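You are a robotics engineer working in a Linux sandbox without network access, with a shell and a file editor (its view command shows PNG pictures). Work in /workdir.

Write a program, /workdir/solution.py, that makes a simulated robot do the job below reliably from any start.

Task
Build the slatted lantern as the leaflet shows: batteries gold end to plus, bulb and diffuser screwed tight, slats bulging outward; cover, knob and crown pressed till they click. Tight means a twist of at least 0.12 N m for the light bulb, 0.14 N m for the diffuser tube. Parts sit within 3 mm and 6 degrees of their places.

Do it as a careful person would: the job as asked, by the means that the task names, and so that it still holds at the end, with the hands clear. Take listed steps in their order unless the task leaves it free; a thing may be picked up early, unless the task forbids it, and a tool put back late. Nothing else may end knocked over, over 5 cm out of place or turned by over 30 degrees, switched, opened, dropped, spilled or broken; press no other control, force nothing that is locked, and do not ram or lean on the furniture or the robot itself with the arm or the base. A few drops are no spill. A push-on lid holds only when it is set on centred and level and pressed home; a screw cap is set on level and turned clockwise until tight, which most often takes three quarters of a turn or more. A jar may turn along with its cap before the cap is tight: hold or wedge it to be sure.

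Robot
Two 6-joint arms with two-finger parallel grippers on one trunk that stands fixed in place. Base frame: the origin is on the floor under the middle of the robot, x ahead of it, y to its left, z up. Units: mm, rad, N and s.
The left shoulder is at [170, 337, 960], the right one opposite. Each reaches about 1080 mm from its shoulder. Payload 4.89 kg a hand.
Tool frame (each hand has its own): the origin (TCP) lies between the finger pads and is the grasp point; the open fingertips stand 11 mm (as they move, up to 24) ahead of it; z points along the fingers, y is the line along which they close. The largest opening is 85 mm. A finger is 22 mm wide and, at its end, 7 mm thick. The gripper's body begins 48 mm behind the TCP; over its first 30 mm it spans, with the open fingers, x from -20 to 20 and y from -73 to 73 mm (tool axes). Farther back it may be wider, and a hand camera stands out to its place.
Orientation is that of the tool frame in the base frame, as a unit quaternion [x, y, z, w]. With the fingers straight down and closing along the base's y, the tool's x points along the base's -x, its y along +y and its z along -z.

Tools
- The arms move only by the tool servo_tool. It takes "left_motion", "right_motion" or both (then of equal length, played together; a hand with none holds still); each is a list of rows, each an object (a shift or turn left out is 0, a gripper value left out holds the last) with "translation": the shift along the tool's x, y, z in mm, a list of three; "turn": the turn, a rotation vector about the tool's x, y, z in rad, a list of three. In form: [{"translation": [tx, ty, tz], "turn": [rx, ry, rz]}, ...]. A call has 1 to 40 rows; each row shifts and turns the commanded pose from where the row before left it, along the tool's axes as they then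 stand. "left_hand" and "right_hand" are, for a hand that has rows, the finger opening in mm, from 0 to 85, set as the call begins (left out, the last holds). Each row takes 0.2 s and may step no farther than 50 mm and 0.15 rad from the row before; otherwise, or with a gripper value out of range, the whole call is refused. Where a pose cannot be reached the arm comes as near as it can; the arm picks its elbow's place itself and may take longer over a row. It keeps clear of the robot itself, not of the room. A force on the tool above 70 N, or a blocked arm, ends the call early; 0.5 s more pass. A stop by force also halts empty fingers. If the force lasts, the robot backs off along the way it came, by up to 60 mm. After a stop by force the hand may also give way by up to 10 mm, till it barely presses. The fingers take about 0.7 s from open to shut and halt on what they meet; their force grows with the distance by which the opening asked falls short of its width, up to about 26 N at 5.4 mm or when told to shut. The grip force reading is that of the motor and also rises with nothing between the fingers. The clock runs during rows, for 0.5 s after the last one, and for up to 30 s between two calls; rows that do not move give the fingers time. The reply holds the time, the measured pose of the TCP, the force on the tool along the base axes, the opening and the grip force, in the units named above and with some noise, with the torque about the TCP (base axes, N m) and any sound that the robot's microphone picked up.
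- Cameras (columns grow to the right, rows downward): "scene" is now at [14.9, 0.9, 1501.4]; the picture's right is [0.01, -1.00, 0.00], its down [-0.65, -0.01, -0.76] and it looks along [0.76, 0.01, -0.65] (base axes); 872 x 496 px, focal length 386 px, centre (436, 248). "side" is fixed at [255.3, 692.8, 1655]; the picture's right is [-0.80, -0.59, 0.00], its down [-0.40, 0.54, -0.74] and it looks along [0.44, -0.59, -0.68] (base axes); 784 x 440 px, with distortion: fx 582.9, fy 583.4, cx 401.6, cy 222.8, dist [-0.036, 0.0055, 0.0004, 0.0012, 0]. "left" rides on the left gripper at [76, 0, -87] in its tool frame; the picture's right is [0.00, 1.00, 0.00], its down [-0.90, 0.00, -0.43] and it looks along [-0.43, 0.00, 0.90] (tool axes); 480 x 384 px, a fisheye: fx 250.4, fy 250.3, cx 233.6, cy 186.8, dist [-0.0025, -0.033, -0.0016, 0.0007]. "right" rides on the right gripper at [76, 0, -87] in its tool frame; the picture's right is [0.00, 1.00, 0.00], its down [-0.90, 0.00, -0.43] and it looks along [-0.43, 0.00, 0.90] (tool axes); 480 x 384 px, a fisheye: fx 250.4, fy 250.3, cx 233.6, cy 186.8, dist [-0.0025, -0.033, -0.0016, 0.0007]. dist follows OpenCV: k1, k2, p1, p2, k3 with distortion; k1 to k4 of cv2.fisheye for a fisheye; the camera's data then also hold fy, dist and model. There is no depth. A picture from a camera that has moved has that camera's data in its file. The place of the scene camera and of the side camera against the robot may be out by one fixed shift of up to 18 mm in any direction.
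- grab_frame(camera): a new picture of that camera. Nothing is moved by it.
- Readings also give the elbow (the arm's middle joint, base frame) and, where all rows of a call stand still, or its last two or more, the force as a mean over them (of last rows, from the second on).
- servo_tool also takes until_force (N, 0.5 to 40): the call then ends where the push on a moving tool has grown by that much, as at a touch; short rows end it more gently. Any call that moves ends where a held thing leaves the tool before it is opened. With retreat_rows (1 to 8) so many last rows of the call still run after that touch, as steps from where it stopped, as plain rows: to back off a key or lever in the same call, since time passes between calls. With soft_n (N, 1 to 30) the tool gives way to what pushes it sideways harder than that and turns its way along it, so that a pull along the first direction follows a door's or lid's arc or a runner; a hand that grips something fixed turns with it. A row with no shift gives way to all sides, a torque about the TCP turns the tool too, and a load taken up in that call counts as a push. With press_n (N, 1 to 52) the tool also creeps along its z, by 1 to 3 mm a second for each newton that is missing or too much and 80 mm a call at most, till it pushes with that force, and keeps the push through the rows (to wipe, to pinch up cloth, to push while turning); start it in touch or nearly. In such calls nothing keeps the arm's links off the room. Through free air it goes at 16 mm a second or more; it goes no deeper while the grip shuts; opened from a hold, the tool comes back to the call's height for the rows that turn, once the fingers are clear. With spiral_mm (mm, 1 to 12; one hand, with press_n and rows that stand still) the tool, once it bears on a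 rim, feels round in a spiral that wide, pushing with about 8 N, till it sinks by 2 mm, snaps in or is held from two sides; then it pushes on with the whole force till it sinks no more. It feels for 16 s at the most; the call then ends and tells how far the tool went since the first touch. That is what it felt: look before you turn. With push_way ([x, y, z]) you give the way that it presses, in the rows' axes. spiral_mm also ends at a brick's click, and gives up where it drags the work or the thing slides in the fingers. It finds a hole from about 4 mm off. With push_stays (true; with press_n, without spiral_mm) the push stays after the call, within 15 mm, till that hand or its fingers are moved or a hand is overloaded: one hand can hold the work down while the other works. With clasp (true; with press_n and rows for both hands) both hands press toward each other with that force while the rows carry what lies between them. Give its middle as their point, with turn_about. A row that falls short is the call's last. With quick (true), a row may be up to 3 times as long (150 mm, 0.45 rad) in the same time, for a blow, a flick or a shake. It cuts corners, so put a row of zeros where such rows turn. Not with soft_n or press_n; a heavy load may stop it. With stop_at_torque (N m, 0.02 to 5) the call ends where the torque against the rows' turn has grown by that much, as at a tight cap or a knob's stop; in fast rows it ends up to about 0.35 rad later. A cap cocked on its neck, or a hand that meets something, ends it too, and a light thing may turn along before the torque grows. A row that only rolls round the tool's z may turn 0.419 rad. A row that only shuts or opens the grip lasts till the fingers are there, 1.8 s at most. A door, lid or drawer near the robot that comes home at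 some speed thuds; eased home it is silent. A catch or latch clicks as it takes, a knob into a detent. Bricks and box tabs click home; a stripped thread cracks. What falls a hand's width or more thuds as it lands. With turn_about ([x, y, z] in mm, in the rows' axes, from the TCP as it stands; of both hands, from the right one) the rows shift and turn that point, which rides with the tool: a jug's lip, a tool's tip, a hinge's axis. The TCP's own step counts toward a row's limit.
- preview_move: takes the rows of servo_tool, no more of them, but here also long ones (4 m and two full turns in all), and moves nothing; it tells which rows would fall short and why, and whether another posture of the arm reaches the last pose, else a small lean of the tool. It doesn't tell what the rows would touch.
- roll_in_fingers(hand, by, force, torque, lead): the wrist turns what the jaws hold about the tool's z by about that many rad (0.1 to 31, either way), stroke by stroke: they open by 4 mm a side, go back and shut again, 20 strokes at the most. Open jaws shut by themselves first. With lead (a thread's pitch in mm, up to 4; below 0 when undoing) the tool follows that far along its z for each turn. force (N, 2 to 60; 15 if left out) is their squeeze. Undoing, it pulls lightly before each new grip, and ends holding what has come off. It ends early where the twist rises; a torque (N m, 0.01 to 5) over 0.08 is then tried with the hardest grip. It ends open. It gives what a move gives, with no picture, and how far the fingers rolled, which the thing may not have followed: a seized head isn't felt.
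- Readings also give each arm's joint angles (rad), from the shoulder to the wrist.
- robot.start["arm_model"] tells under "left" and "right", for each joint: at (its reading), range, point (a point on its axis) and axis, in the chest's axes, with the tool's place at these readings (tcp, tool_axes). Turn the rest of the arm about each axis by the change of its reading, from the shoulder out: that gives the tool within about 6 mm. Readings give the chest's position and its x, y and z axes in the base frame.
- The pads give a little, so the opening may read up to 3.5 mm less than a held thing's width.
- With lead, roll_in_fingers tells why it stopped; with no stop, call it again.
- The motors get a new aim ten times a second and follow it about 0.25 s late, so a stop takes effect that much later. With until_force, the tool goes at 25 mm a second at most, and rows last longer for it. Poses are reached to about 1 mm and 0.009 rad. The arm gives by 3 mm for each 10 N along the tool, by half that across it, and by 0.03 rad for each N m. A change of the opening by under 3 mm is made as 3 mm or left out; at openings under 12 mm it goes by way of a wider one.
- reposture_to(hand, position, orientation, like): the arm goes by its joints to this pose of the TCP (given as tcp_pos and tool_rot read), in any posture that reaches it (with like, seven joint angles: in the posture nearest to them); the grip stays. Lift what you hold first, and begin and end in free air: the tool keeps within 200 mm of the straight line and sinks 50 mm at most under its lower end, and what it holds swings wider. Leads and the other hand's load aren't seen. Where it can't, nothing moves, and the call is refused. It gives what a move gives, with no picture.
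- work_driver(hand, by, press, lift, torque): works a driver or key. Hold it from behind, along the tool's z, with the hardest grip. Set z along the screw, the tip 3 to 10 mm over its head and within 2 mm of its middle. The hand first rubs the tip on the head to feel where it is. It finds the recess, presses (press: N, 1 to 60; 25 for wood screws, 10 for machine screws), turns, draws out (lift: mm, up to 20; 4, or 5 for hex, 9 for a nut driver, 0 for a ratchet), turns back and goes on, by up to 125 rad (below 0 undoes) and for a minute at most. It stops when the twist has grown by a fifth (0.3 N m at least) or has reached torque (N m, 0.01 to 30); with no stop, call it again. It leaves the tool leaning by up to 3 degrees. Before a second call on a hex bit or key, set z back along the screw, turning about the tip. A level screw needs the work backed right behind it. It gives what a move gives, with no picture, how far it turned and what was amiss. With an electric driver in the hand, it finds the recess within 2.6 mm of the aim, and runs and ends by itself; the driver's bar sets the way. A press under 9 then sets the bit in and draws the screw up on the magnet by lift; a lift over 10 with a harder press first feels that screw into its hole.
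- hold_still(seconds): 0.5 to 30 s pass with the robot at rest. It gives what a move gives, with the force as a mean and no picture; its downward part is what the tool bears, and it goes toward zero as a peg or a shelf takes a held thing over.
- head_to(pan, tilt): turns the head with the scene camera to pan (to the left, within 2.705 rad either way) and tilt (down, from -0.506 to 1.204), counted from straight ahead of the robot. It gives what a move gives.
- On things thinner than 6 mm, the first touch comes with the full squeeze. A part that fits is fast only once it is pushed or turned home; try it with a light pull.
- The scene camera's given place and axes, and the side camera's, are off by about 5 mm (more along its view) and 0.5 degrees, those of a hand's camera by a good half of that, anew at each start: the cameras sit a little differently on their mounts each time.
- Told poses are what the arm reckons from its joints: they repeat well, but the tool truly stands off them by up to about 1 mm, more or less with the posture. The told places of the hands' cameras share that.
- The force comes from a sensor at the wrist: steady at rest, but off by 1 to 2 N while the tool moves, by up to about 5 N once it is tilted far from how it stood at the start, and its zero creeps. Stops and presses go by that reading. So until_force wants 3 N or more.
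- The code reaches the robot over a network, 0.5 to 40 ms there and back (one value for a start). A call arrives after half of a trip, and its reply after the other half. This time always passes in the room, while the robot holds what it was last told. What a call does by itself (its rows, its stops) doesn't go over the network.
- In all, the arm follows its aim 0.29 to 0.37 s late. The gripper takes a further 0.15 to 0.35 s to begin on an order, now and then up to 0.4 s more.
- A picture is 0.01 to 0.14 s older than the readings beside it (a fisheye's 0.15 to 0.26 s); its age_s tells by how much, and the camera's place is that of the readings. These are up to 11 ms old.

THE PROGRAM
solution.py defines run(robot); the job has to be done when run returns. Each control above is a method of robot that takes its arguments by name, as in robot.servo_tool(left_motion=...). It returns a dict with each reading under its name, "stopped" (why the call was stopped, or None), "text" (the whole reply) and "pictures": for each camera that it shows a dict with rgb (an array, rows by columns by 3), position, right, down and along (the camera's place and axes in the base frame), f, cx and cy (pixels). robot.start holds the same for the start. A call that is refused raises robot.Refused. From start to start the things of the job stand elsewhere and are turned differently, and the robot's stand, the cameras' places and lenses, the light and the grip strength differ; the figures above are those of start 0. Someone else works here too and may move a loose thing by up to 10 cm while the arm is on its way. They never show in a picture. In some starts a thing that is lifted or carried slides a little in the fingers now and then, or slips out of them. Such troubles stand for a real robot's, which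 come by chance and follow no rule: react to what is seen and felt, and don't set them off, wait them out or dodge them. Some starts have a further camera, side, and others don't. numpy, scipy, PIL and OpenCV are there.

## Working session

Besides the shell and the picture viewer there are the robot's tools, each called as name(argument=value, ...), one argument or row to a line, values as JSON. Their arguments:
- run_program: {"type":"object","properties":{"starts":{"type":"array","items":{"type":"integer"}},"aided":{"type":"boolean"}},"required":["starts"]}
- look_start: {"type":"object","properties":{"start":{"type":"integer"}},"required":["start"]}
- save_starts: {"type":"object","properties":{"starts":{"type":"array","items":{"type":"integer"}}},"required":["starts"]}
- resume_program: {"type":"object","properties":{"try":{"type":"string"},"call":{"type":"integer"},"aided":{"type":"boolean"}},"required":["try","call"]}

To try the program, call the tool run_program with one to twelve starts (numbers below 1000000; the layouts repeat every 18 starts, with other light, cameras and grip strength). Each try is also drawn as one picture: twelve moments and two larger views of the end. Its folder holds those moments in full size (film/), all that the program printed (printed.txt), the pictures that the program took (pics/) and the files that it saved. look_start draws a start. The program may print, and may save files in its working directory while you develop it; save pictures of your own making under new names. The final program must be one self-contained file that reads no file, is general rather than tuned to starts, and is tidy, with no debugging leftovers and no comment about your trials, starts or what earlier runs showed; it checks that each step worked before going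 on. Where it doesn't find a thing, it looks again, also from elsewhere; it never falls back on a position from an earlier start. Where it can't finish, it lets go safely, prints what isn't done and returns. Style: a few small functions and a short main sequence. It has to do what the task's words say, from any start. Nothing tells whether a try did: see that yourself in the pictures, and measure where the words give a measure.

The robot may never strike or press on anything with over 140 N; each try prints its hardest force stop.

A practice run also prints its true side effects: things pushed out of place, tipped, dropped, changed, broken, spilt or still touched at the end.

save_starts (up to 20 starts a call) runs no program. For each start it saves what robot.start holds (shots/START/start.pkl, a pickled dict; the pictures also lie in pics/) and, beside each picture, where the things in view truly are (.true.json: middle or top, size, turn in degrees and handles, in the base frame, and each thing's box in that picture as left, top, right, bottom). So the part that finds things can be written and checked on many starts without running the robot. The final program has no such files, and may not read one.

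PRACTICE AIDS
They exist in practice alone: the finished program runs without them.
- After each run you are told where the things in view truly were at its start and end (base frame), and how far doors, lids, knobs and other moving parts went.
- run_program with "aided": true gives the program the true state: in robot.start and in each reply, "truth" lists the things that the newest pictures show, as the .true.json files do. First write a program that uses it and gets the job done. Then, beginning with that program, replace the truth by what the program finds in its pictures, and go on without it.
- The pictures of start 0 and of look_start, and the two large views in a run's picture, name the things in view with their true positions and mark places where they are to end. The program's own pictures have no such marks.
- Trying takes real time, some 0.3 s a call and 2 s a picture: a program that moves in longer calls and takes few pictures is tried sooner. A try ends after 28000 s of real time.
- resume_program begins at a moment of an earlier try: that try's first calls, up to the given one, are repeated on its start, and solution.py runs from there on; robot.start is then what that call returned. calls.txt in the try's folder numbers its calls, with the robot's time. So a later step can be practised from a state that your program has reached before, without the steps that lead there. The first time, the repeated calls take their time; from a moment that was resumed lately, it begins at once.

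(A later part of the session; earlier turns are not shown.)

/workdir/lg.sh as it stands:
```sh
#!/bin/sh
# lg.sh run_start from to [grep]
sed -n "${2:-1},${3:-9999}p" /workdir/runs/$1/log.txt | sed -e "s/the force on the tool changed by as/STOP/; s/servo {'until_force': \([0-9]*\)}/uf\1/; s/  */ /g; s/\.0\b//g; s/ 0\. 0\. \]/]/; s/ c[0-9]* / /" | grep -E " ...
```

run_program(
  starts=[72,73,74,75,76,77,78,79],
  aided=true,
)

```text
start 72: the program ran to its end; ended at 1967 s after 1120 calls; force stops 0; side effects: sl slat on the floor; picture: runs/030_start72/film.png
truly, at the start (base frame, mm): lantern base middle [834.0, 59.0, 773.0], turned -91.0 degrees; pale slat middle [860.0, 382.0, 816.0], turned 180.0 degrees; dark slat middle [860.0, 253.0, 816.0], turned 180.0 degrees; pale slat middle [860.0, 341.0, 816.0], turned 180.0 degrees; dark slat middle [860.0, 209.0, 816.0], turned 180.0 degrees; pale slat middle [860.0, 297.0, 816.0], turned 180.0 degrees; dark slat middle [760.0, 383.0, 816.0], turned 180.0 degrees; pale slat middle [760.0, 295.0, 816.0], turned 180.0 degrees; dark slat middle [760.0, 341.0, 816.0], turned 180.0 degrees; pale slat middle [760.0, 209.0, 816.0], turned 180.0 degrees; dark slat middle [760.0, 251.0, 816.0], turned 180.0 degrees; reflector ring middle [797.0, -131.0, 750.0], turned -89.0 degrees; lantern battery middle [784.0, -315.0, 751.0], turned -89.0 degrees; lantern battery middle [734.0, -316.0, 751.0], turned -89.0 degrees; battery cover middle [739.0, -219.0, 754.0], turned -89.0 degrees; dimmer knob middle [734.0, -132.0, 752.0], turned -89.0 degrees
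truly, at the end (base frame, mm): lantern base middle [765.0, 57.0, 773.0], turned -84.0 degrees; pale slat middle [746.0, 17.0, 831.0], turned -138.0 degrees; dark slat middle [767.0, 117.0, 831.0], turned 114.0 degrees; pale slat middle [737.0, 90.0, 832.0], turned 150.0 degrees; dark slat middle [840.0, 102.0, 831.0], turned 42.0 degrees; pale slat middle [819.0, 2.0, 831.0], turned -66.0 degrees; dark slat middle [778.0, -2.0, 832.0], turned -102.0 degrees; pale slat middle [806.0, 121.0, 831.0], turned 78.0 degrees; dark slat middle [592.0, 237.0, 2.0], turned -142.0 degrees; pale slat middle [856.0, 66.0, 831.0], turned 6.0 degrees; dark slat middle [848.0, 28.0, 831.0], turned -30.0 degrees; reflector ring middle [797.0, -131.0, 750.0], turned -89.0 degrees; lantern battery middle [784.0, -315.0, 751.0], turned -89.0 degrees; lantern battery middle [734.0, -316.0, 751.0], turned -89.0 degrees; battery cover middle [739.0, -219.0, 754.0], turned -89.0 degrees; dimmer knob middle [734.0, -132.0, 752.0], turned -89.0 degrees
fit_slat: the slat slipped out of the fingers
fit_slat: the slat slipped out of the fingers
fit_slat: the slat is jammed
fit_slat: the slat slipped out of the fingers
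fit_slat: the slat slipped out of the fingers
fit_slat: the slat is not to be seen
fit_slat: the slat is not to be seen
fit_slat: the slat is not to be seen
fit_slat: the slat is not to be seen
fit_slat: the slat is not to be seen
fit_slat: the slat is not to be seen
fit_slat: the slat is not to be seen
fit_slat: the slat is not to be seen
fit_slat: the slat is not to be seen
fit_slat: the slat is not to be seen
Not done: fit_slat did not work. Missing: ['battery', 'knob', 'cover', 'ring', 'bulb', 'tube', 'crown', 'slat']

start 73: the program ran to its end; ended at 1558 s after 872 calls; force stops 1, the hardest at 70 N; side effects: none; picture: runs/030_start73/film.png
truly, at the start (base frame, mm): lantern base middle [730.0, -42.0, 773.0], turned -94.0 degrees; pale slat middle [779.0, 277.0, 816.0], turned 180.0 degrees; dark slat middle [779.0, 147.0, 816.0], turned -180.0 degrees; pale slat middle [779.0, 235.0, 816.0], turned -180.0 degrees; dark slat middle [779.0, 103.0, 816.0], turned -180.0 degrees; pale slat middle [779.0, 191.0, 816.0], turned -180.0 degrees; dark slat middle [679.0, 277.0, 816.0], turned 180.0 degrees; pale slat middle [679.0, 189.0, 816.0], turned 180.0 degrees; dark slat middle [679.0, 235.0, 816.0], turned -180.0 degrees; pale slat middle [679.0, 103.0, 816.0], turned -180.0 degrees; dark slat middle [679.0, 145.0, 816.0], turned 180.0 degrees; reflector ring middle [693.0, -230.0, 750.0], turned -90.0 degrees; lantern battery middle [679.0, -414.0, 751.0], turned -90.0 degrees; lantern battery middle [629.0, -414.0, 751.0], turned -90.0 degrees; battery cover middle [674.0, -304.0, 754.0], turned 38.0 degrees; dimmer knob middle [630.0, -230.0, 752.0], turned -90.0 degrees
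truly, at the end (base frame, mm): lantern base middle [728.0, -43.0, 773.0], turned -93.0 degrees; pale slat middle [703.0, -79.0, 831.0], turned -147.0 degrees; dark slat middle [805.0, -84.0, 831.0], turned -39.0 degrees; pale slat middle [706.0, -6.0, 832.0], turned 141.0 degrees; dark slat middle [809.0, -10.0, 831.0], turned 33.0 degrees; pale slat middle [778.0, 14.0, 831.0], turned 69.0 degrees; dark slat middle [693.0, -42.0, 831.0], turned 177.0 degrees; pale slat middle [772.0, -106.0, 831.0], turned -75.0 degrees; dark slat middle [733.0, -103.0, 831.0], turned -111.0 degrees; pale slat middle [819.0, -46.0, 832.0], turned -3.0 degrees; dark slat middle [741.0, 17.0, 832.0], turned 105.0 degrees; reflector ring middle [693.0, -230.0, 750.0], turned -90.0 degrees; lantern battery middle [679.0, -414.0, 751.0], turned -90.0 degrees; lantern battery middle [629.0, -414.0, 751.0], turned -90.0 degrees; battery cover middle [674.0, -304.0, 754.0], turned 38.0 degrees; dimmer knob middle [630.0, -230.0, 752.0], turned -90.0 degrees
fit_slat: the slat slipped out of the fingers
fit_slat: the fingers did not close on the slat
fit_slat: the fingers did not close on the slat
fit_slat: the slat is jammed
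fit_slat: the slat is jammed
fit_slat: the slat is not to be seen
fit_slat: the fingers met something on the way to the slat
fit_slat: the slat is jammed

start 74: the program ran to its end; ended at 1850 s after 1022 calls; force stops 0; side effects: none; picture: runs/030_start74/film.png
truly, at the start (base frame, mm): lantern base middle [746.0, -5.0, 773.0], turned -87.0 degrees; pale slat middle [771.0, 317.0, 816.0], turned 175.0 degrees; dark slat middle [759.0, 188.0, 816.0], turned 175.0 degrees; pale slat middle [767.0, 276.0, 816.0], turned 175.0 degrees; dark slat middle [755.0, 144.0, 816.0], turned 175.0 degrees; pale slat middle [763.0, 232.0, 816.0], turned 175.0 degrees; dark slat middle [672.0, 326.0, 816.0], turned 175.0 degrees; pale slat middle [664.0, 238.0, 816.0], turned 175.0 degrees; dark slat middle [668.0, 285.0, 816.0], turned 175.0 degrees; pale slat middle [656.0, 153.0, 816.0], turned 175.0 degrees; dark slat middle [660.0, 195.0, 816.0], turned 175.0 degrees; reflector ring middle [693.0, -180.0, 750.0], turned -90.0 degrees; lantern battery middle [679.0, -364.0, 751.0], turned -90.0 degrees; lantern battery middle [629.0, -364.0, 751.0], turned -90.0 degrees; battery cover middle [624.0, -246.0, 754.0], turned -88.0 degrees; dimmer knob middle [630.0, -180.0, 752.0], turned -90.0 degrees
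truly, at the end (base frame, mm): lantern base middle [746.0, -5.0, 773.0], turned -87.0 degrees; pale slat middle [721.0, 30.0, 831.0], turned 147.0 degrees; dark slat middle [827.0, -37.0, 832.0], turned -33.0 degrees; pale slat middle [725.0, -43.0, 831.0], turned -141.0 degrees; dark slat middle [823.0, 35.0, 831.0], turned 39.0 degrees; pale slat middle [790.0, 57.0, 831.0], turned 75.0 degrees; dark slat middle [711.0, -7.0, 831.0], turned -177.0 degrees; pale slat middle [796.0, -63.0, 831.0], turned -69.0 degrees; dark slat middle [757.0, -65.0, 831.0], turned -105.0 degrees; pale slat middle [837.0, -1.0, 831.0], turned 3.0 degrees; dark slat middle [752.0, 55.0, 831.0], turned 111.0 degrees; reflector ring middle [693.0, -180.0, 750.0], turned -90.0 degrees; lantern battery middle [679.0, -364.0, 751.0], turned -90.0 degrees; lantern battery middle [629.0, -364.0, 751.0], turned -90.0 degrees; battery cover middle [624.0, -246.0, 754.0], turned -88.0 degrees; dimmer knob middle [630.0, -180.0, 752.0], turned -90.0 degrees
fit_slat: the slat slipped out of the fingers
fit_slat: the slat is jammed
fit_slat: the slat is jammed
fit_slat: the slat is not to be seen
fit_slat: the slat slipped out of the fingers
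fit_slat: the slat is jammed
fit_slat: the fingers met something on the way to the slat
fit_slat: the slat slipped out of the fingers
fit_slat: the slat slipped out of the fingers

start 75: the program ran to its end; ended at 2122 s after 1109 calls; force stops 0; side effects: none; picture: runs/030_start75/film.png
truly, at the start (base frame, mm): lantern base middle [891.0, 52.0, 773.0], turned -93.0 degrees; pale slat middle [923.0, 373.0, 816.0], turned 178.0 degrees; dark slat middle [918.0, 244.0, 816.0], turned 178.0 degrees; pale slat middle [922.0, 332.0, 816.0], turned 178.0 degrees; dark slat middle [916.0, 200.0, 816.0], turned 178.0 degrees; pale slat middle [920.0, 288.0, 816.0], turned 178.0 degrees; dark slat middle [824.0, 378.0, 816.0], turned 178.0 degrees; pale slat middle [820.0, 290.0, 816.0], turned 178.0 degrees; dark slat middle [822.0, 336.0, 816.0], turned 178.0 degrees; pale slat middle [816.0, 204.0, 816.0], turned 178.0 degrees; dark slat middle [818.0, 246.0, 816.0], turned 178.0 degrees; reflector ring middle [843.0, -130.0, 750.0], turned -90.0 degrees; lantern battery middle [829.0, -314.0, 751.0], turned -90.0 degrees; lantern battery middle [779.0, -314.0, 751.0], turned -90.0 degrees; battery cover middle [830.0, -205.0, 754.0], turned 87.0 degrees; dimmer knob middle [780.0, -130.0, 752.0], turned -90.0 degrees
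truly, at the end (base frame, mm): lantern base middle [772.0, 49.0, 773.0], turned -82.0 degrees; pale slat middle [755.0, 8.0, 832.0], turned -136.0 degrees; dark slat middle [772.0, 110.0, 831.0], turned 116.0 degrees; pale slat middle [744.0, 83.0, 831.0], turned 152.0 degrees; dark slat middle [845.0, 96.0, 831.0], turned 44.0 degrees; pale slat middle [827.0, -4.0, 831.0], turned -64.0 degrees; dark slat middle [737.0, 44.0, 831.0], turned -172.0 degrees; pale slat middle [813.0, 115.0, 832.0], turned 80.0 degrees; dark slat middle [788.0, -9.0, 831.0], turned -100.0 degrees; pale slat middle [862.0, 61.0, 831.0], turned 8.0 degrees; dark slat middle [855.0, 23.0, 831.0], turned -28.0 degrees; reflector ring middle [843.0, -130.0, 750.0], turned -90.0 degrees; lantern battery middle [829.0, -314.0, 751.0], turned -90.0 degrees; lantern battery middle [779.0, -314.0, 751.0], turned -90.0 degrees; battery cover middle [830.0, -205.0, 754.0], turned 87.0 degrees; dimmer knob middle [780.0, -130.0, 752.0], turned -90.0 degrees
fit_slat: the slat slipped out of the fingers
fit_slat: the slat is not to be seen
fit_slat: the slat is jammed
fit_slat: the slat slipped out of the fingers
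fit_slat: the slat slipped out of the fingers
fit_slat: the slat slipped out of the fingers
fit_slat: the slat slipped out of the fingers
fit_slat: the slat is not to be seen
fit_slat: the slat is not to be seen
fit_slat: the slat is not to be seen

start 76: the program ran to its end; ended at 4389 s after 2548 calls; force stops 0; side effects: none; picture: runs/030_start76/film.png
truly, at the start (base frame, mm): lantern base middle [844.0, 10.0, 773.0], turned -86.0 degrees; pale slat middle [879.0, 327.0, 816.0], turned 180.0 degrees; dark slat middle [879.0, 197.0, 816.0], turned -180.0 degrees; pale slat middle [879.0, 285.0, 816.0], turned -180.0 degrees; dark slat middle [879.0, 153.0, 816.0], turned -180.0 degrees; pale slat middle [879.0, 241.0, 816.0], turned -180.0 degrees; dark slat middle [779.0, 327.0, 816.0], turned 180.0 degrees; pale slat middle [779.0, 239.0, 816.0], turned 180.0 degrees; dark slat middle [779.0, 285.0, 816.0], turned -180.0 degrees; pale slat middle [779.0, 153.0, 816.0], turned -180.0 degrees; dark slat middle [779.0, 195.0, 816.0], turned 180.0 degrees; reflector ring middle [795.0, -188.0, 750.0], turned -90.0 degrees; lantern battery middle [782.0, -372.0, 751.0], turned -90.0 degrees; lantern battery middle [732.0, -372.0, 751.0], turned -90.0 degrees; battery cover middle [772.0, -278.0, 754.0], turned 146.0 degrees; dimmer knob middle [732.0, -188.0, 752.0], turned -90.0 degrees
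truly, at the end (base frame, mm): lantern base middle [764.0, -195.0, 773.0], turned -108.0 degrees; pale slat middle [754.0, -153.0, 831.0], turned 126.0 degrees; dark slat middle [791.0, 90.0, 742.0], turned 50.0 degrees; pale slat middle [902.0, 168.0, 742.0], turned -177.0 degrees; dark slat middle [779.0, 406.0, 742.0], turned 176.0 degrees; pale slat middle [791.0, -266.0, 831.0], turned -89.0 degrees; dark slat middle [731.0, -223.0, 831.0], turned -162.0 degrees; pale slat middle [828.0, -153.0, 831.0], turned 54.0 degrees; dark slat middle [688.0, -32.0, 839.0], turned -125.0 degrees; pale slat middle [850.0, -223.0, 831.0], turned -18.0 degrees; dark slat middle [761.0, -80.0, 846.0], turned -125.0 degrees; reflector ring middle [799.0, -342.0, 750.0], turned -85.0 degrees; lantern battery middle [803.0, -528.0, 751.0], turned -84.0 degrees; lantern battery middle [753.0, -532.0, 751.0], turned -84.0 degrees; battery cover middle [783.0, -433.0, 754.0], turned 151.0 degrees; dimmer knob middle [736.0, -350.0, 752.0], turned -85.0 degrees
fit_slat: the slat slipped out of the fingers
fit_slat: the slat slipped out of the fingers
fit_slat: the slat is not where it was seen
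fit_slat: the slat is not where it was seen
fit_slat: the slat is not where it was seen
fit_slat: the slat is not where it was seen
fit_slat: the slat is not where it was seen
fit_slat: the slat is not to be seen
fit_slat: the fingers met something on the way to the slat
fit_slat: the fingers met something on the way to the slat
fit_slat: the fingers did not close on the slat
fit_slat: the slat does not go onto its mount
fit_slat: the slat is not to be seen
fit_slat: the fingers met something on the way to the slat
fit_slat: the fingers met something on the way to the slat
fit_slat: the fingers met something on the way to the slat
fit_slat: the fingers met something on the way to the slat
Not done: fit_slat did not work. Missing: ['battery', 'knob', 'cover', 'ring', 'bulb', 'tube', 'crown', 'slat']

start 77: the program ran to its end; ended at 810 s after 481 calls; force stops 0; side effects: none; picture: runs/030_start77/film.png
truly, at the start (base frame, mm): lantern base middle [784.0, -6.0, 773.0], turned 90.0 degrees; pale slat middle [836.0, 327.0, 816.0], turned -175.0 degrees; dark slat middle [848.0, 198.0, 816.0], turned -175.0 degrees; pale slat middle [840.0, 286.0, 816.0], turned -175.0 degrees; dark slat middle [852.0, 155.0, 816.0], turned -175.0 degrees; pale slat middle [844.0, 242.0, 816.0], turned -175.0 degrees; dark slat middle [737.0, 318.0, 816.0], turned -175.0 degrees; pale slat middle [744.0, 231.0, 816.0], turned -175.0 degrees; dark slat middle [740.0, 277.0, 816.0], turned -175.0 degrees; pale slat middle [752.0, 146.0, 816.0], turned -175.0 degrees; dark slat middle [748.0, 187.0, 816.0], turned -175.0 degrees; reflector ring middle [793.0, -180.0, 750.0], turned -90.0 degrees; lantern battery middle [779.0, -364.0, 751.0], turned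 -90.0 degrees; lantern battery middle [729.0, -364.0, 751.0], turned -90.0 degrees; battery cover middle [735.0, -268.0, 754.0], turned -90.0 degrees; dimmer knob middle [730.0, -180.0, 752.0], turned -90.0 degrees
truly, at the end (base frame, mm): lantern base middle [769.0, -267.0, 773.0], turned 83.0 degrees; pale slat middle [763.0, 94.0, 748.0], turned 66.0 degrees; dark slat middle [915.0, -120.0, 751.0], turned -122.0 degrees; pale slat middle [764.0, -46.0, 760.0], turned -81.0 degrees; dark slat middle [822.0, -140.0, 815.0], turned 175.0 degrees; pale slat middle [730.0, -202.0, 831.0], turned 101.0 degrees; dark slat middle [793.0, -47.0, 765.0], turned 54.0 degrees; pale slat middle [787.0, -306.0, 831.0], turned -43.0 degrees; dark slat middle [788.0, -94.0, 760.0], turned 65.0 degrees; pale slat middle [797.0, -233.0, 831.0], turned 29.0 degrees; dark slat middle [721.0, -97.0, 815.0], turned 174.0 degrees; reflector ring middle [771.0, -404.0, 750.0], turned -90.0 degrees; lantern battery middle [757.0, -589.0, 751.0], turned -90.0 degrees; lantern battery middle [707.0, -589.0, 751.0], turned -90.0 degrees; battery cover middle [713.0, -492.0, 754.0], turned -90.0 degrees; dimmer knob middle [708.0, -404.0, 752.0], turned -90.0 degrees
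fit_slat: the slat slipped out of the fingers
fit_slat: the slat slipped out of the fingers
fit_slat: the slat is not to be seen
fit_slat: the fingers did not close on the slat
fit_slat: the left arm cannot reach [ 689. -265. 1170.]
fit_slat: the slat is not where it was seen
fit_slat: the slat is not where it was seen
fit_slat: the slat is not where it was seen
fit_slat: the slat is not where it was seen
Not done: 'NoneType' object is not subscriptable. Missing: ['battery', 'knob', 'cover', 'ring', 'bulb', 'tube', 'crown', 'slat']

start 78: the program ran to its end; ended at 1505 s after 891 calls; force stops 0; side effects: sl slat on the floor; picture: runs/030_start78/film.png
truly, at the start (base frame, mm): lantern base middle [875.0, 3.0, 773.0], turned -86.0 degrees; pale slat middle [909.0, 329.0, 816.0], turned 175.0 degrees; dark slat middle [899.0, 200.0, 816.0], turned 176.0 degrees; pale slat middle [906.0, 288.0, 816.0], turned 176.0 degrees; dark slat middle [896.0, 157.0, 816.0], turned 176.0 degrees; pale slat middle [903.0, 244.0, 816.0], turned 176.0 degrees; dark slat middle [810.0, 337.0, 816.0], turned 175.0 degrees; pale slat middle [803.0, 250.0, 816.0], turned 175.0 degrees; dark slat middle [806.0, 296.0, 816.0], turned 176.0 degrees; pale slat middle [796.0, 164.0, 816.0], turned 176.0 degrees; dark slat middle [799.0, 206.0, 816.0], turned 175.0 degrees; reflector ring middle [843.0, -180.0, 750.0], turned -90.0 degrees; lantern battery middle [829.0, -364.0, 751.0], turned -90.0 degrees; lantern battery middle [779.0, -364.0, 751.0], turned -90.0 degrees; battery cover middle [785.0, -268.0, 754.0], turned -90.0 degrees; dimmer knob middle [780.0, -180.0, 752.0], turned -90.0 degrees
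truly, at the end (base frame, mm): lantern base middle [757.0, 5.0, 772.0], turned -90.0 degrees; pale slat middle [732.0, 41.0, 830.0], turned 144.0 degrees; dark slat middle [764.0, 66.0, 830.0], turned 108.0 degrees; pale slat middle [803.0, -55.0, 831.0], turned -72.0 degrees; dark slat middle [835.0, 42.0, 831.0], turned 36.0 degrees; pale slat middle [804.0, 65.0, 831.0], turned 72.0 degrees; dark slat middle [721.0, 4.0, 830.0], turned 180.0 degrees; pale slat middle [471.0, 357.0, 2.0], turned -29.0 degrees; dark slat middle [762.0, -54.0, 830.0], turned -108.0 degrees; pale slat middle [847.0, 5.0, 832.0], turned 0.0 degrees; dark slat middle [834.0, -33.0, 831.0], turned -36.0 degrees; reflector ring middle [843.0, -180.0, 750.0], turned -90.0 degrees; lantern battery middle [829.0, -364.0, 751.0], turned -90.0 degrees; lantern battery middle [779.0, -364.0, 751.0], turned -90.0 degrees; battery cover middle [785.0, -268.0, 754.0], turned -90.0 degrees; dimmer knob middle [780.0, -180.0, 752.0], turned -90.0 degrees
fit_slat: the slat slipped out of the fingers
fit_slat: the slat is not to be seen
fit_slat: the slat is not to be seen
fit_slat: the slat is not to be seen
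fit_slat: the slat is not to be seen
fit_slat: the slat is not to be seen
fit_slat: the slat is not to be seen
fit_slat: the slat is not to be seen
fit_slat: the slat is not to be seen
fit_slat: the slat is not to be seen
fit_slat: the slat is not to be seen
Not done: fit_slat did not work. Missing: ['battery', 'knob', 'cover', 'ring', 'bulb', 'tube', 'crown', 'slat']

start 79: the program ran to its end; ended at 1757 s after 1046 calls; force stops 0; side effects: none; picture: runs/030_start79/film.png
truly, at the start (base frame, mm): lantern base middle [782.0, 62.0, 773.0], turned -89.0 degrees; pale slat middle [855.0, 380.0, 816.0], turned -180.0 degrees; dark slat middle [856.0, 250.0, 816.0], turned -180.0 degrees; pale slat middle [855.0, 338.0, 816.0], turned -180.0 degrees; dark slat middle [856.0, 206.0, 816.0], turned -180.0 degrees; pale slat middle [856.0, 294.0, 816.0], turned -180.0 degrees; dark slat middle [755.0, 379.0, 816.0], turned -180.0 degrees; pale slat middle [756.0, 291.0, 816.0], turned -180.0 degrees; dark slat middle [755.0, 338.0, 816.0], turned -180.0 degrees; pale slat middle [756.0, 206.0, 816.0], turned -180.0 degrees; dark slat middle [756.0, 247.0, 816.0], turned -180.0 degrees; reflector ring middle [793.0, -130.0, 750.0], turned -90.0 degrees; lantern battery middle [779.0, -314.0, 751.0], turned -90.0 degrees; lantern battery middle [729.0, -314.0, 751.0], turned -90.0 degrees; battery cover middle [775.0, -201.0, 754.0], turned -7.0 degrees; dimmer knob middle [730.0, -130.0, 752.0], turned -90.0 degrees
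truly, at the end (base frame, mm): lantern base middle [764.0, 52.0, 773.0], turned -91.0 degrees; pale slat middle [741.0, 16.0, 831.0], turned -145.0 degrees; dark slat middle [842.0, 15.0, 831.0], turned -37.0 degrees; pale slat middle [742.0, 90.0, 831.0], turned 143.0 degrees; dark slat middle [729.0, 53.0, 831.0], turned 179.0 degrees; pale slat middle [811.0, -8.0, 831.0], turned -73.0 degrees; dark slat middle [772.0, -8.0, 831.0], turned -109.0 degrees; pale slat middle [812.0, 112.0, 831.0], turned 71.0 degrees; dark slat middle [772.0, 111.0, 832.0], turned 107.0 degrees; pale slat middle [855.0, 51.0, 831.0], turned -1.0 degrees; dark slat middle [843.0, 88.0, 831.0], turned 35.0 degrees; reflector ring middle [793.0, -130.0, 750.0], turned -90.0 degrees; lantern battery middle [779.0, -314.0, 751.0], turned -90.0 degrees; lantern battery middle [729.0, -314.0, 751.0], turned -90.0 degrees; battery cover middle [775.0, -201.0, 754.0], turned -7.0 degrees; dimmer knob middle [730.0, -130.0, 752.0], turned -90.0 degrees
fit_slat: the slat slipped out of the fingers
fit_slat: the slat slipped out of the fingers
fit_slat: the slat is not to be seen
fit_slat: the fingers met something on the way to the slat
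fit_slat: the fingers met something on the way to the slat
fit_slat: the slat is not to be seen
fit_slat: the fingers met something on the way to the slat
fit_slat: the slat is not where it was seen
fit_slat: the slat is not where it was seen
fit_slat: the slat is not to be seen
```

```bash
cd /workdir; ./lg.sh 030_start77 1 9999 | sed -n '/DROPPED/,$p' | grep -vE "  base|dip|touch|survey|pressed" | head -60
```

```text
[331s p33] DROPPED pale off [-16. -4. 25.] from [851. 286.]
[333s p33] !! fit_slat: the slat slipped out of the fingers
[342s p35] base [756.58 -5.56] -3.1387 0.89 
[342s p35] find_base [756.58 -5.56 740.38 -3.14]
[351s p39] fallen slat pale 3
[351s p39] guess 0.89 0.94 [782. 296. 764.] tilt 86 true [781, 295, 760] y-82 t90
[351s p39] guess 0.84 0.95 [783. 296. 762.] tilt 89 true [781, 295, 760] y-82 t90
[351s p39] guess 0.75 0.97 [786. 296. 764.] tilt 100 true [781, 295, 760] y-82 t90
[379s p42] RETRIEVED False
[392s p44] part slat [847.03 328.55 744.38 0.06 -0.09] 0.87 true [836, 334, 815] y-175 t5
[411s p44] servo {} [815.3 -99.4 944.9] F [0.7 0.1 0.2] Tz -0.01 w 0 the held thing left the tool; the co 
[411s p44] !! fit_slat: the slat slipped out of the fingers
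[421s p46] base [756.58 -5.56] -3.1387 0.33 LOST
[421s p46] find_base [767.94 -31.49 740.38 1.48]
[434s p50] fallen slat pale 2
[434s p50] guess 0.92 0.99 [773. 112. 750.] tilt 93 true [773, 112, 748] y54 t95
[434s p50] guess 0.8 0.95 [784. 104. 751.] tilt 86 true [773, 112, 748] y54 t95
[463s p53] RETRIEVED False
[488s p62] !! fit_slat: the slat is not to be seen
[496s p64] base [767.94 -31.49] 1.4775 0.46 LOST
[504s p66] base [767.94 -31.49] 1.4775 0.33 LOST
[512s p68] base [767.94 -31.49] 1.4775 0.49 LOST
[512s p68] find_base [766.36 -32.44 740.38 1.48]
[525s p72] fallen slat pale 2
[525s p72] guess 0.92 0.99 [773. 112. 749.] tilt 93 true [773, 112, 748] y54 t95
[525s p72] guess 0.79 0.96 [783. 105. 750.] tilt 86 true [773, 112, 748] y54 t95
[563s p74] closer [-1. 0. 3.] L 0.99 0.85
[575s p74] servo {} [789.3 108.8 771. ] F [0.1 0.4 2.7] Tz -0.05 w 0 the held thing left the tool; the co 
[575s p74] close left hold [-10. 10. 54.] off [ 0.39 -0.49 -10.79 -0.] w 30.9 0 hand [789.3 108.8 771. 2.5 -0.3 0.1]
[585s p74] dragged [787. 102. 751.] to [790. 110.]
[585s p74] seized: load [-0.4 0.2 -0.1] hold [-10.25 10. 54. -1.57 -1.57 0. ]
[585s p74] !! fit_slat: the fingers did not close on the slat
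[598s p76] base [766.36 -32.44] 1.477 0.37 LOST
[598s p76] find_base [ 741.11 -261.78 740.38 3.02]
[602s p78] !! fit_slat: the left arm cannot reach [ 689. -265. 1170.]
[637s p88] !! fit_slat: the slat is not where it was seen
[646s p90] base [ 741.91 -262.1 ] 3.0168 0.88 
[646s p90] find_base [ 741.91 -262.1 740.38 3.02]
[676s p100] !! fit_slat: the slat is not where it was seen
[685s p102] base [ 741.79 -262.25] 3.0171 0.89 
[685s p102] find_base [ 741.79 -262.25 740.38 3.02]
[726s p115] !! fit_slat: the slat is not where it was seen
[735s p117] base [ 741.64 -262.36] 3.0174 0.87 
[735s p117] find_base [ 741.64 -262.36 740.38 3.02]
[768s p127] !! fit_slat: the slat is not where it was seen
[777s p129] base [ 741.24 -262.2 ] 3.0155 0.88 
[777s p129] find_base [ 741.24 -262.2 740.38 3.02]
[802s p138] !! Not done: 'NoneType' object is not subscriptable. Missing: ['battery', 'knob', 'cover', 'ring', 'bulb', 'tube', 'crown', 'slat']
```

```bash
cd /workdir && ./lg.sh 030_start76 1 9999 | sed -n '/DROPPED/,$p' | grep -vE "  base|dip|touch|survey|pressed" | head -48
```

```text
[119s p23] DROPPED pale off [-4. -2. 0.] from [790. 152.]
[121s p23] !! fit_slat: the slat slipped out of the fingers
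[130s p25] base [790.28 11.47] 0.0263 0.97 
[130s p25] find_base [790.28 11.47 740.25 0.03]
[139s p29] fallen slat pale 2
[139s p29] guess 0.91 0.98 [705. 167. 753.] tilt 98 true [704, 166, 751] y-97 t98
[139s p29] guess 0.83 0.94 [718. 165. 756.] tilt 82 true [704, 166, 751] y-97 t98
[171s p31] closer [ 0. -0. -2.] L 0.93 0.9
[186s p31] close left hold [-10. -10. 66.] off [ 0.01 -0.11 -0.76 6.28 -0. 0.01] w 31 31.8 hand [709.4 166.1 764.7 -0.1 -0. -0.1]
[189s p31] seized: load [-0.3 0.5 0.2] hold [-10.3 -10. 66. 4.71 1.57 -0. ]
[218s p31] close right hold [-10. 0. 20.] off [-0.52 -0.26 1.1 0. 0. -0. ] w 5 5.2 hand [ 641. 0.5 1069.4 0. 0.8 -0. ]
[222s p31] handed [ 2.2 -4.4 0.3] true [588, 0, 1071] y-90 t90
[243s p31] close left hold [ 0. 0. 129.] off [-0.1 0.55 -0.24 -6.28] w 4.8 4.9 hand [ 640.6 -0.2 1069.1 1.6 -0.8 -0. ]
[247s p31] handed [-0.1 1. 1.8] true [641, -48, 1037] y-90 t45
[278s p35] held spot [ 1.1 0. -125.01 0. 0. -0.01] true [637, 10, 1014] y109 t0
[278s p35] RETRIEVED True
[292s p35] carried to z 204
[292s p36] base [790.22 10.97] 0.024 0.94 
[300s p37] base [789.78 11.15] 0.0248 0.89 
[342s p37] in -13.9
[356s p37] DONE fit_slat pale 0
[370s p39] part slat [789.89 240.44 744.88 -0.01 0. ] 0.87 true [779, 240, 815] y180 t0
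[390s p39] carried to z 75
[390s p40] base [790.04 11.25] 0.0267 0.92 
[395s p41] base [790.11 11.42] 0.0262 0.93 
[425s p41] in -15.1
[439s p41] DONE fit_slat pale 1.2566370614359172
[451s p43] part slat [889.84 239.97 744.88 -0.02 -0. ] 0.87 true [879, 240, 815] y-180 t0
[475s p43] carried to z 75
[475s p44] base [789.8 11.39] 0.0243 0.94 
[480s p45] base [789.91 11.28] 0.0241 0.94 
[512s p45] in -15.6
[526s p45] DONE fit_slat pale 5.026548245743669
[538s p47] part slat [889.98 283.87 744.88 -0.02 0. ] 0.82 true [879, 284, 815] y180 t0
[553s p47] servo {} [878.7 278.6 938.9] F [ 0.4 -0.8 0.3] Tz 0.03 w 17.8 thud 
[553s p47] DROPPED pale off [-11. -5. 25.] from [890. 284.]
[554s p47] !! fit_slat: the slat slipped out of the fingers
[564s p49] base [790.1 11.83] 0.0264 0.96 
[564s p49] find_base [790.1 11.83 740.25 0.03]
[573s p53] fallen slat pale 2
[573s p53] guess 0.87 0.97 [808. 309. 765.] tilt 88 true [807, 307, 760] y-92 t90
[573s p53] guess 0.75 0.96 [818. 308. 765.] tilt 90 true [807, 307, 760] y-92 t90
[599s p56] RETRIEVED False
[609s p58] part slat [890.1 327.02 744.25 -0.02 -0.08] 0.90 true [879, 333, 815] y180 t5
[628s p58] carried to z 76
[628s p59] base [790.17 11.06] 0.0244 0.90 
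[635s p60] base [789.89 11.47] 0.0246 0.89 
[662s p60] in -16.1
```

```bash
cd /workdir && for s in 72 73 74; do echo == $s; ./lg.sh 030_start$s 1 9999 'DROPPED|guess|closer|close |seized|!!|RETR|dragged|force on|held spot' | awk '/guess/{if(g++)next} !/guess/{g=0} {print}' | grep -v "slipped" | sed 's/ off \[.*\] w/ w/' | head -48 | cut -c1-130; done
```

```text
== 72
[526s p43] DROPPED dark off [-2. -2. 0.] from [871. 208.]
[546s p49] guess 0.9 0.84 [859. 209. 816.] tilt 0 true [860, 208, 815] y-180 t0
[575s p51] closer NONE
[583s p54] RETRIEVED False
[690s p60] DROPPED dark off [ 12. -33. 25.] from [771. 253.]
[711s p66] guess 0.87 0.98 [676. 232. 758.] tilt 100 true [676, 231, 756] y12 t99
[740s p68] closer [3. 0. 1.] L 0.97 0.87
[750s p68] close left hold [10. -0. 66.] w 5 4.8 hand [681.6 232.5 780.3 -2.9 0. -0.1]
[762s p68] seized: load [-0.1 -0.1 0.8] hold [10. -0. 66. 3.14 0. 1.57]
[762s p68] !! fit_slat: the slat is jammed
[785s p74] guess 0.86 0.98 [675. 232. 758.] tilt 100 true [676, 231, 756] y12 t99
[812s p76] closer [-0. -0. -1.] L 0.98 0.89
[828s p76] close left hold [10. -0. 80.] w 5 4.8 hand [663.8 230.5 776.8 -2.9 0. -0.1]
[832s p76] seized: load [ 0.1 -0.4 0.6] hold [10. -0. 80. 3.14 0. 1.57]
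[860s p76] close right hold [-9. 10. 34.] w 29 29.5 hand [ 640.2 -0.1 1069.8 0. 0.8 0. ]
[893s p76] close left hold [ 0. 0. 129.] w 4.8 5.2 hand [ 639.3 -0.5 1069.7 -3.1 -0.8 -0. ]
[932s p80] held spot [ -0.06 0. -125.66 0. 0. 0.01] true [636, 9, 1010] y109 t1
[932s p80] RETRIEVED True
[1030s p84] DROPPED dark off [-12. -32. 25.] from [871. 253.]
[1050s p90] guess 0.92 0.97 [733. 222. 771.] tilt 103 true [735, 221, 770] y0 t104
[1080s p92] closer [ 1. -0. 1.] L 0.99 0.89
[1095s p92] close left hold [10. -0. 66.] w 5 4.8 hand [734.7 221.1 792.4 -0. 0. -0.2]
[1099s p92] seized: load [0.2 0.7 0.5] hold [10. -0. 66. 6.28 0. 1.57]
[1127s p92] close right hold [ -8. -10. 21.] w 26.6 25.2 hand [ 640.4 0.7 1068.9 0. 0.8 0. ]
[1154s p92] close left hold [ 0. 0. 129.] w 4.8 4.8 hand [ 639.8 0.1 1068.8 0. -0.8 -0. ]
[1190s p96] held spot [ -2.01 0. -124.21 0. 0. 0.05] true [636, 8, 1014] y109 t3
[1190s p96] RETRIEVED True
[1282s p100] DROPPED dark off [-11. -13. 25.] from [772. 341.]
[1323s p109] RETRIEVED False
[1437s p122] !! fit_slat: the slat is not to be seen
[1476s p131] RETRIEVED False
[1500s p140] !! fit_slat: the slat is not to be seen
[1535s p149] RETRIEVED False
[1560s p158] !! fit_slat: the slat is not to be seen
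[1598s p167] RETRIEVED False
[1622s p176] !! fit_slat: the slat is not to be seen
[1661s p185] RETRIEVED False
[1685s p194] !! fit_slat: the slat is not to be seen
[1713s p203] !! fit_slat: the slat is not to be seen
[1750s p212] RETRIEVED False
[1775s p221] !! fit_slat: the slat is not to be seen
[1811s p230] RETRIEVED False
[1836s p239] !! fit_slat: the slat is not to be seen
[1874s p248] RETRIEVED False
[1898s p257] !! fit_slat: the slat is not to be seen
[1936s p266] RETRIEVED False
[1961s p275] !! fit_slat: the slat is not to be seen
[1961s p275] !! Not done: fit_slat did not work. Missing: ['battery', 'knob', 'cover', 'ring', 'bulb', 'tube', 'crown', 'slat']
== 73
[269s p31] DROPPED pale off [5. 0. 0.] from [690. 190.]
[288s p37] guess 0.92 0.98 [584. 174. 751.] tilt 97 true [583, 175, 748] y105 t97
[322s p39] closer [ 0. 0. -1.] L 0.9 0.82
[331s p39] close left hold [-10. 10. 66.] w 31 0 hand [585.7 183. 770.2 0.2 -0.3 -0.2]
[344s p39] dragged [590. 176. 750.] to [586. 183.]
[344s p39] seized: load [-0.3 -0.1 0.5] hold [-10.3 10. 66. 1.57 -1.57 0. ]
[344s p39] !! fit_slat: the fingers did not close on the slat
[362s p45] guess 0.88 0.98 [589. 151. 751.] tilt 96 true [589, 152, 748] y114 t97
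[398s p47] closer [-1. 0. -2.] L 0.98 0.87
[411s p47] servo {} [577.1 149.8 770.2] F [-1.6 0.7 2.8] Tz -0.01 w 0 the force on the tool passed its lim 
[411s p47] close left hold [-10. 10. 80.] w 30.9 0 hand [577.1 149.8 770.2 -2.7 -0.1 -0.2]
[422s p47] dragged [581. 147. 747.] to [576. 150.]
[422s p47] seized: load [ 0.3 -0.1 0.4] hold [-10.25 10. 80. -1.57 -1.57 0. ]
[422s p47] !! fit_slat: the fingers did not close on the slat
[444s p53] guess 0.88 0.98 [600. 131. 753.] tilt 96 true [600, 132, 750] y117 t97
[476s p55] closer [ 1. 1. -2.] L 0.96 0.88
[484s p55] close left hold [-10. 10. 54.] w 30.9 32 hand [614.8 138.7 772.5 0.5 0. -0.1]
[496s p55] seized: load [-0.1 -0.1 0.4] hold [-10.25 10. 54. 1.57 -1.57 0. ]
[496s p55] !! fit_slat: the slat is jammed
[514s p61] guess 0.86 0.98 [607. 133. 753.] tilt 86 true [600, 131, 750] y117 t97
[548s p63] closer [123. 63. 7.] L 0.83 0.86
[566s p65] closer [-2. -0. 1.] L 0.87 0.75
[580s p65] close left hold [-9. 10. 95.] w 29.3 30.4 hand [578.3 117.9 764.6 -2.7 0. -0.1]
[592s p65] seized: load [0. 0.2 0.7] hold [-9.45 10. 95. -1.57 -1.57 0. ]
[592s p65] !! fit_slat: the slat is jammed
[1180s p102] !! fit_slat: the slat is not to be seen
[1196s p108] guess 0.89 0.98 [601. 128. 752.] tilt 96 true [600, 129, 750] y115 t97
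[1225s p110] closer [-1. 0. -3.] L 0.98 0.84
[1236s p110] close left hold [ -8. 10. 110.] w 26.7 34.8 hand [561. 112.6 768.6 -2.7 -0.1 -0.2]
[1250s p110] dragged [567. 110. 745.] to [550. 92.]
[1250s p110] seized: load [ 0.1 -0.2 0.6] hold [ -8.16 10. 110. -1.57 -1.57 0. ]
[1250s p110] !! fit_slat: the fingers met something on the way to the slat
[1271s p116] guess 0.87 0.98 [591. 111. 752.] tilt 95 true [590, 112, 748] y116 t97
[1307s p118] closer [-3. -0. -1.] L 0.98 0.83
[1317s p118] close left hold [-9. 10. 25.] w 27.6 27.6 hand [628.2 128.3 775.4 -2.7 0.1 -0.1]
[1328s p118] seized: load [-0.2 0. 0.9] hold [-8.59 10. 25. -1.57 -1.57 0. ]
[1328s p118] !! fit_slat: the slat is jammed
[1350s p124] guess 0.86 0.98 [592. 107. 752.] tilt 96 true [591, 108, 748] y121 t96
[1386s p126] closer [-2. 0. -1.] L 0.98 0.85
[1400s p126] close left hold [-10. 10. 66.] w 31 32 hand [593.3 108.9 764.5 -2.6 0.1 -0.1]
[1403s p126] seized: load [0. 0. 0.4] hold [-10.3 10. 66. -1.57 -1.57 0. ]
[1430s p126] close right hold [-10. 0. 20.] w 5 4.7 hand [ 639.3 0. 1069.2 -0. 0.8 0. ]
[1458s p126] close left hold [ 0. 0. 129.] w 4.8 4.7 hand [ 640.1 -0.5 1069.7 1.6 -0.8 -0. ]
[1494s p130] held spot [ 1.03 0. -127.78 0. 0. -0.01] true [636, 10, 1011] y109 t1
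[1494s p130] RETRIEVED True
== 74
[352s p33] DROPPED pale off [ 6. -11. 25.] from [778. 272.]
[371s p39] guess 0.93 0.98 [743. 245. 762.] tilt 88 true [743, 246, 760] y92 t90
[403s p41] closer [ 0. -0. 1.] L 0.98 0.9
[419s p41] close left hold [-9. 10. 95.] w 29.3 30.1 hand [719.7 243.4 772.2 0. -0. 0. ]
[430s p41] seized: load [0.1 0.1 0. ] hold [-9.45 10. 95. 1.57 -1.57 0. ]
[430s p41] !! fit_slat: the slat is jammed
[448s p47] guess 0.93 0.98 [744. 245. 762.] tilt 88 true [743, 246, 760] y91 t90
[483s p49] closer [-0. -0. 1.] L 0.96 0.9
[497s p49] close left hold [ -8. 10. 110.] w 26.7 27.3 hand [705.9 241.9 773.4 0. -0. 0. ]
[509s p49] seized: load [-0.4 0.4 0.4] hold [ -8.16 10. 110. 1.57 -1.57 0. ]
[509s p49] !! fit_slat: the slat is jammed
[526s p55] guess 0.93 0.98 [743. 245. 762.] tilt 89 true [743, 245, 760] y91 t90
[557s p58] RETRIEVED False
[660s p71] !! fit_slat: the slat is not to be seen
[677s p77] guess 0.92 0.98 [744. 245. 761.] tilt 88 true [743, 246, 760] y91 t90
[704s p79] closer [-0. -0. 1.] L 0.98 0.89
[713s p79] close left hold [-9. 10. 95.] w 29.3 30.4 hand [720.8 243.7 772.2 0. -0. 0. ]
[717s p79] seized: load [-0.5 0.5 0.5] hold [-9.45 10. 95. 1.57 -1.57 0. ]
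[739s p79] close right hold [10. 0. 49.] w 5 5.2 hand [ 640.1 0.7 1069.8 0. 0.8 0. ]
[763s p79] close left hold [ 0. 0. 129.] w 4.8 5.2 hand [ 639.5 -0.9 1069.7 -1.6 -0.8 -0. ]
[798s p83] held spot [ 0.36 0. -125.03 0. 0. -0.02] true [637, 11, 1012] y110 t1
[798s p83] RETRIEVED True
[880s p87] DROPPED dark off [-10. -3. 25.] from [766. 140.]
[899s p93] guess 0.83 0.98 [818. 196. 757.] tilt 99 true [817, 196, 754] y125 t98
[924s p95] closer [ 2. -0. 2.] L 0.98 0.78
[939s p95] close left hold [-10. -10. 66.] w 31 31.8 hand [816.4 194.8 768.3 0.6 -0.1 0.1]
[950s p95] seized: load [0.1 0.5 0.4] hold [-10.3 -10. 66. 1.57 1.57 -0. ]
[950s p95] !! fit_slat: the slat is jammed
[969s p101] guess 0.81 0.98 [816. 196. 758.] tilt 99 true [816, 196, 754] y126 t98
[994s p103] closer [2. 0. 0.] L 0.98 0.81
[1006s p103] close left hold [-10. -10. 80.] w 30.9 39.2 hand [827.1 204.5 775.3 0.6 -0.1 0.1]
[1018s p103] dragged [824. 202. 753.] to [851. 204.]
[1018s p103] seized: load [0. 0.9 0.6] hold [-10.25 -10. 80. 1.57 1.57 -0. ]
[1018s p103] !! fit_slat: the fingers met something on the way to the slat
[1037s p109] guess 0.84 0.98 [816. 196. 759.] tilt 99 true [817, 196, 754] y126 t98
[1066s p111] closer [ 2. -0. 0.] L 0.98 0.76
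[1075s p111] close left hold [ -9. -10. 95.] w 29.3 28.7 hand [838.7 211.5 773.7 0.7 -0.1 0.1]
[1078s p111] seized: load [-0.6 0.2 0.2] hold [ -9.45 -10. 95. 1.57 1.57 -0. ]
[1106s p111] close right hold [10. -0. 49.] w 5 5.2 hand [ 640.7 0. 1069.3 -0. 0.8 -0. ]
[1131s p111] close left hold [ 0. 0. 129.] w 4.8 4.9 hand [ 639.8 0.9 1070. -1.6 -0.8 0. ]
[1167s p115] held spot [ 3.1 0. -129. 0. 0. -0.03] true [636, 11, 1009] y109 t1
[1167s p115] RETRIEVED True
[1342s p123] DROPPED dark off [ -8. -19. 25.] from [670. 194.]
[1360s p129] guess 0.82 0.98 [653. 109. 768.] tilt 81 true [652, 108, 767] y177 t83
[1390s p131] closer [-0. -1. 2.] L 0.99 0.78
[1404s p131] close left hold [-10. 10. 66.] w 31 31.5 hand [652.4 114. 776.6 -1.6 -0.1 0. ]
[1408s p131] seized: load [ 0.3 0. -0.1] hold [-10.3 10. 66. -1.57 -1.57 0. ]
[1436s p131] close right hold [-10. 0. 20.] w 5 4.9 hand [ 638.7 0.6 1071.1 -0. 0.8 0. ]
```

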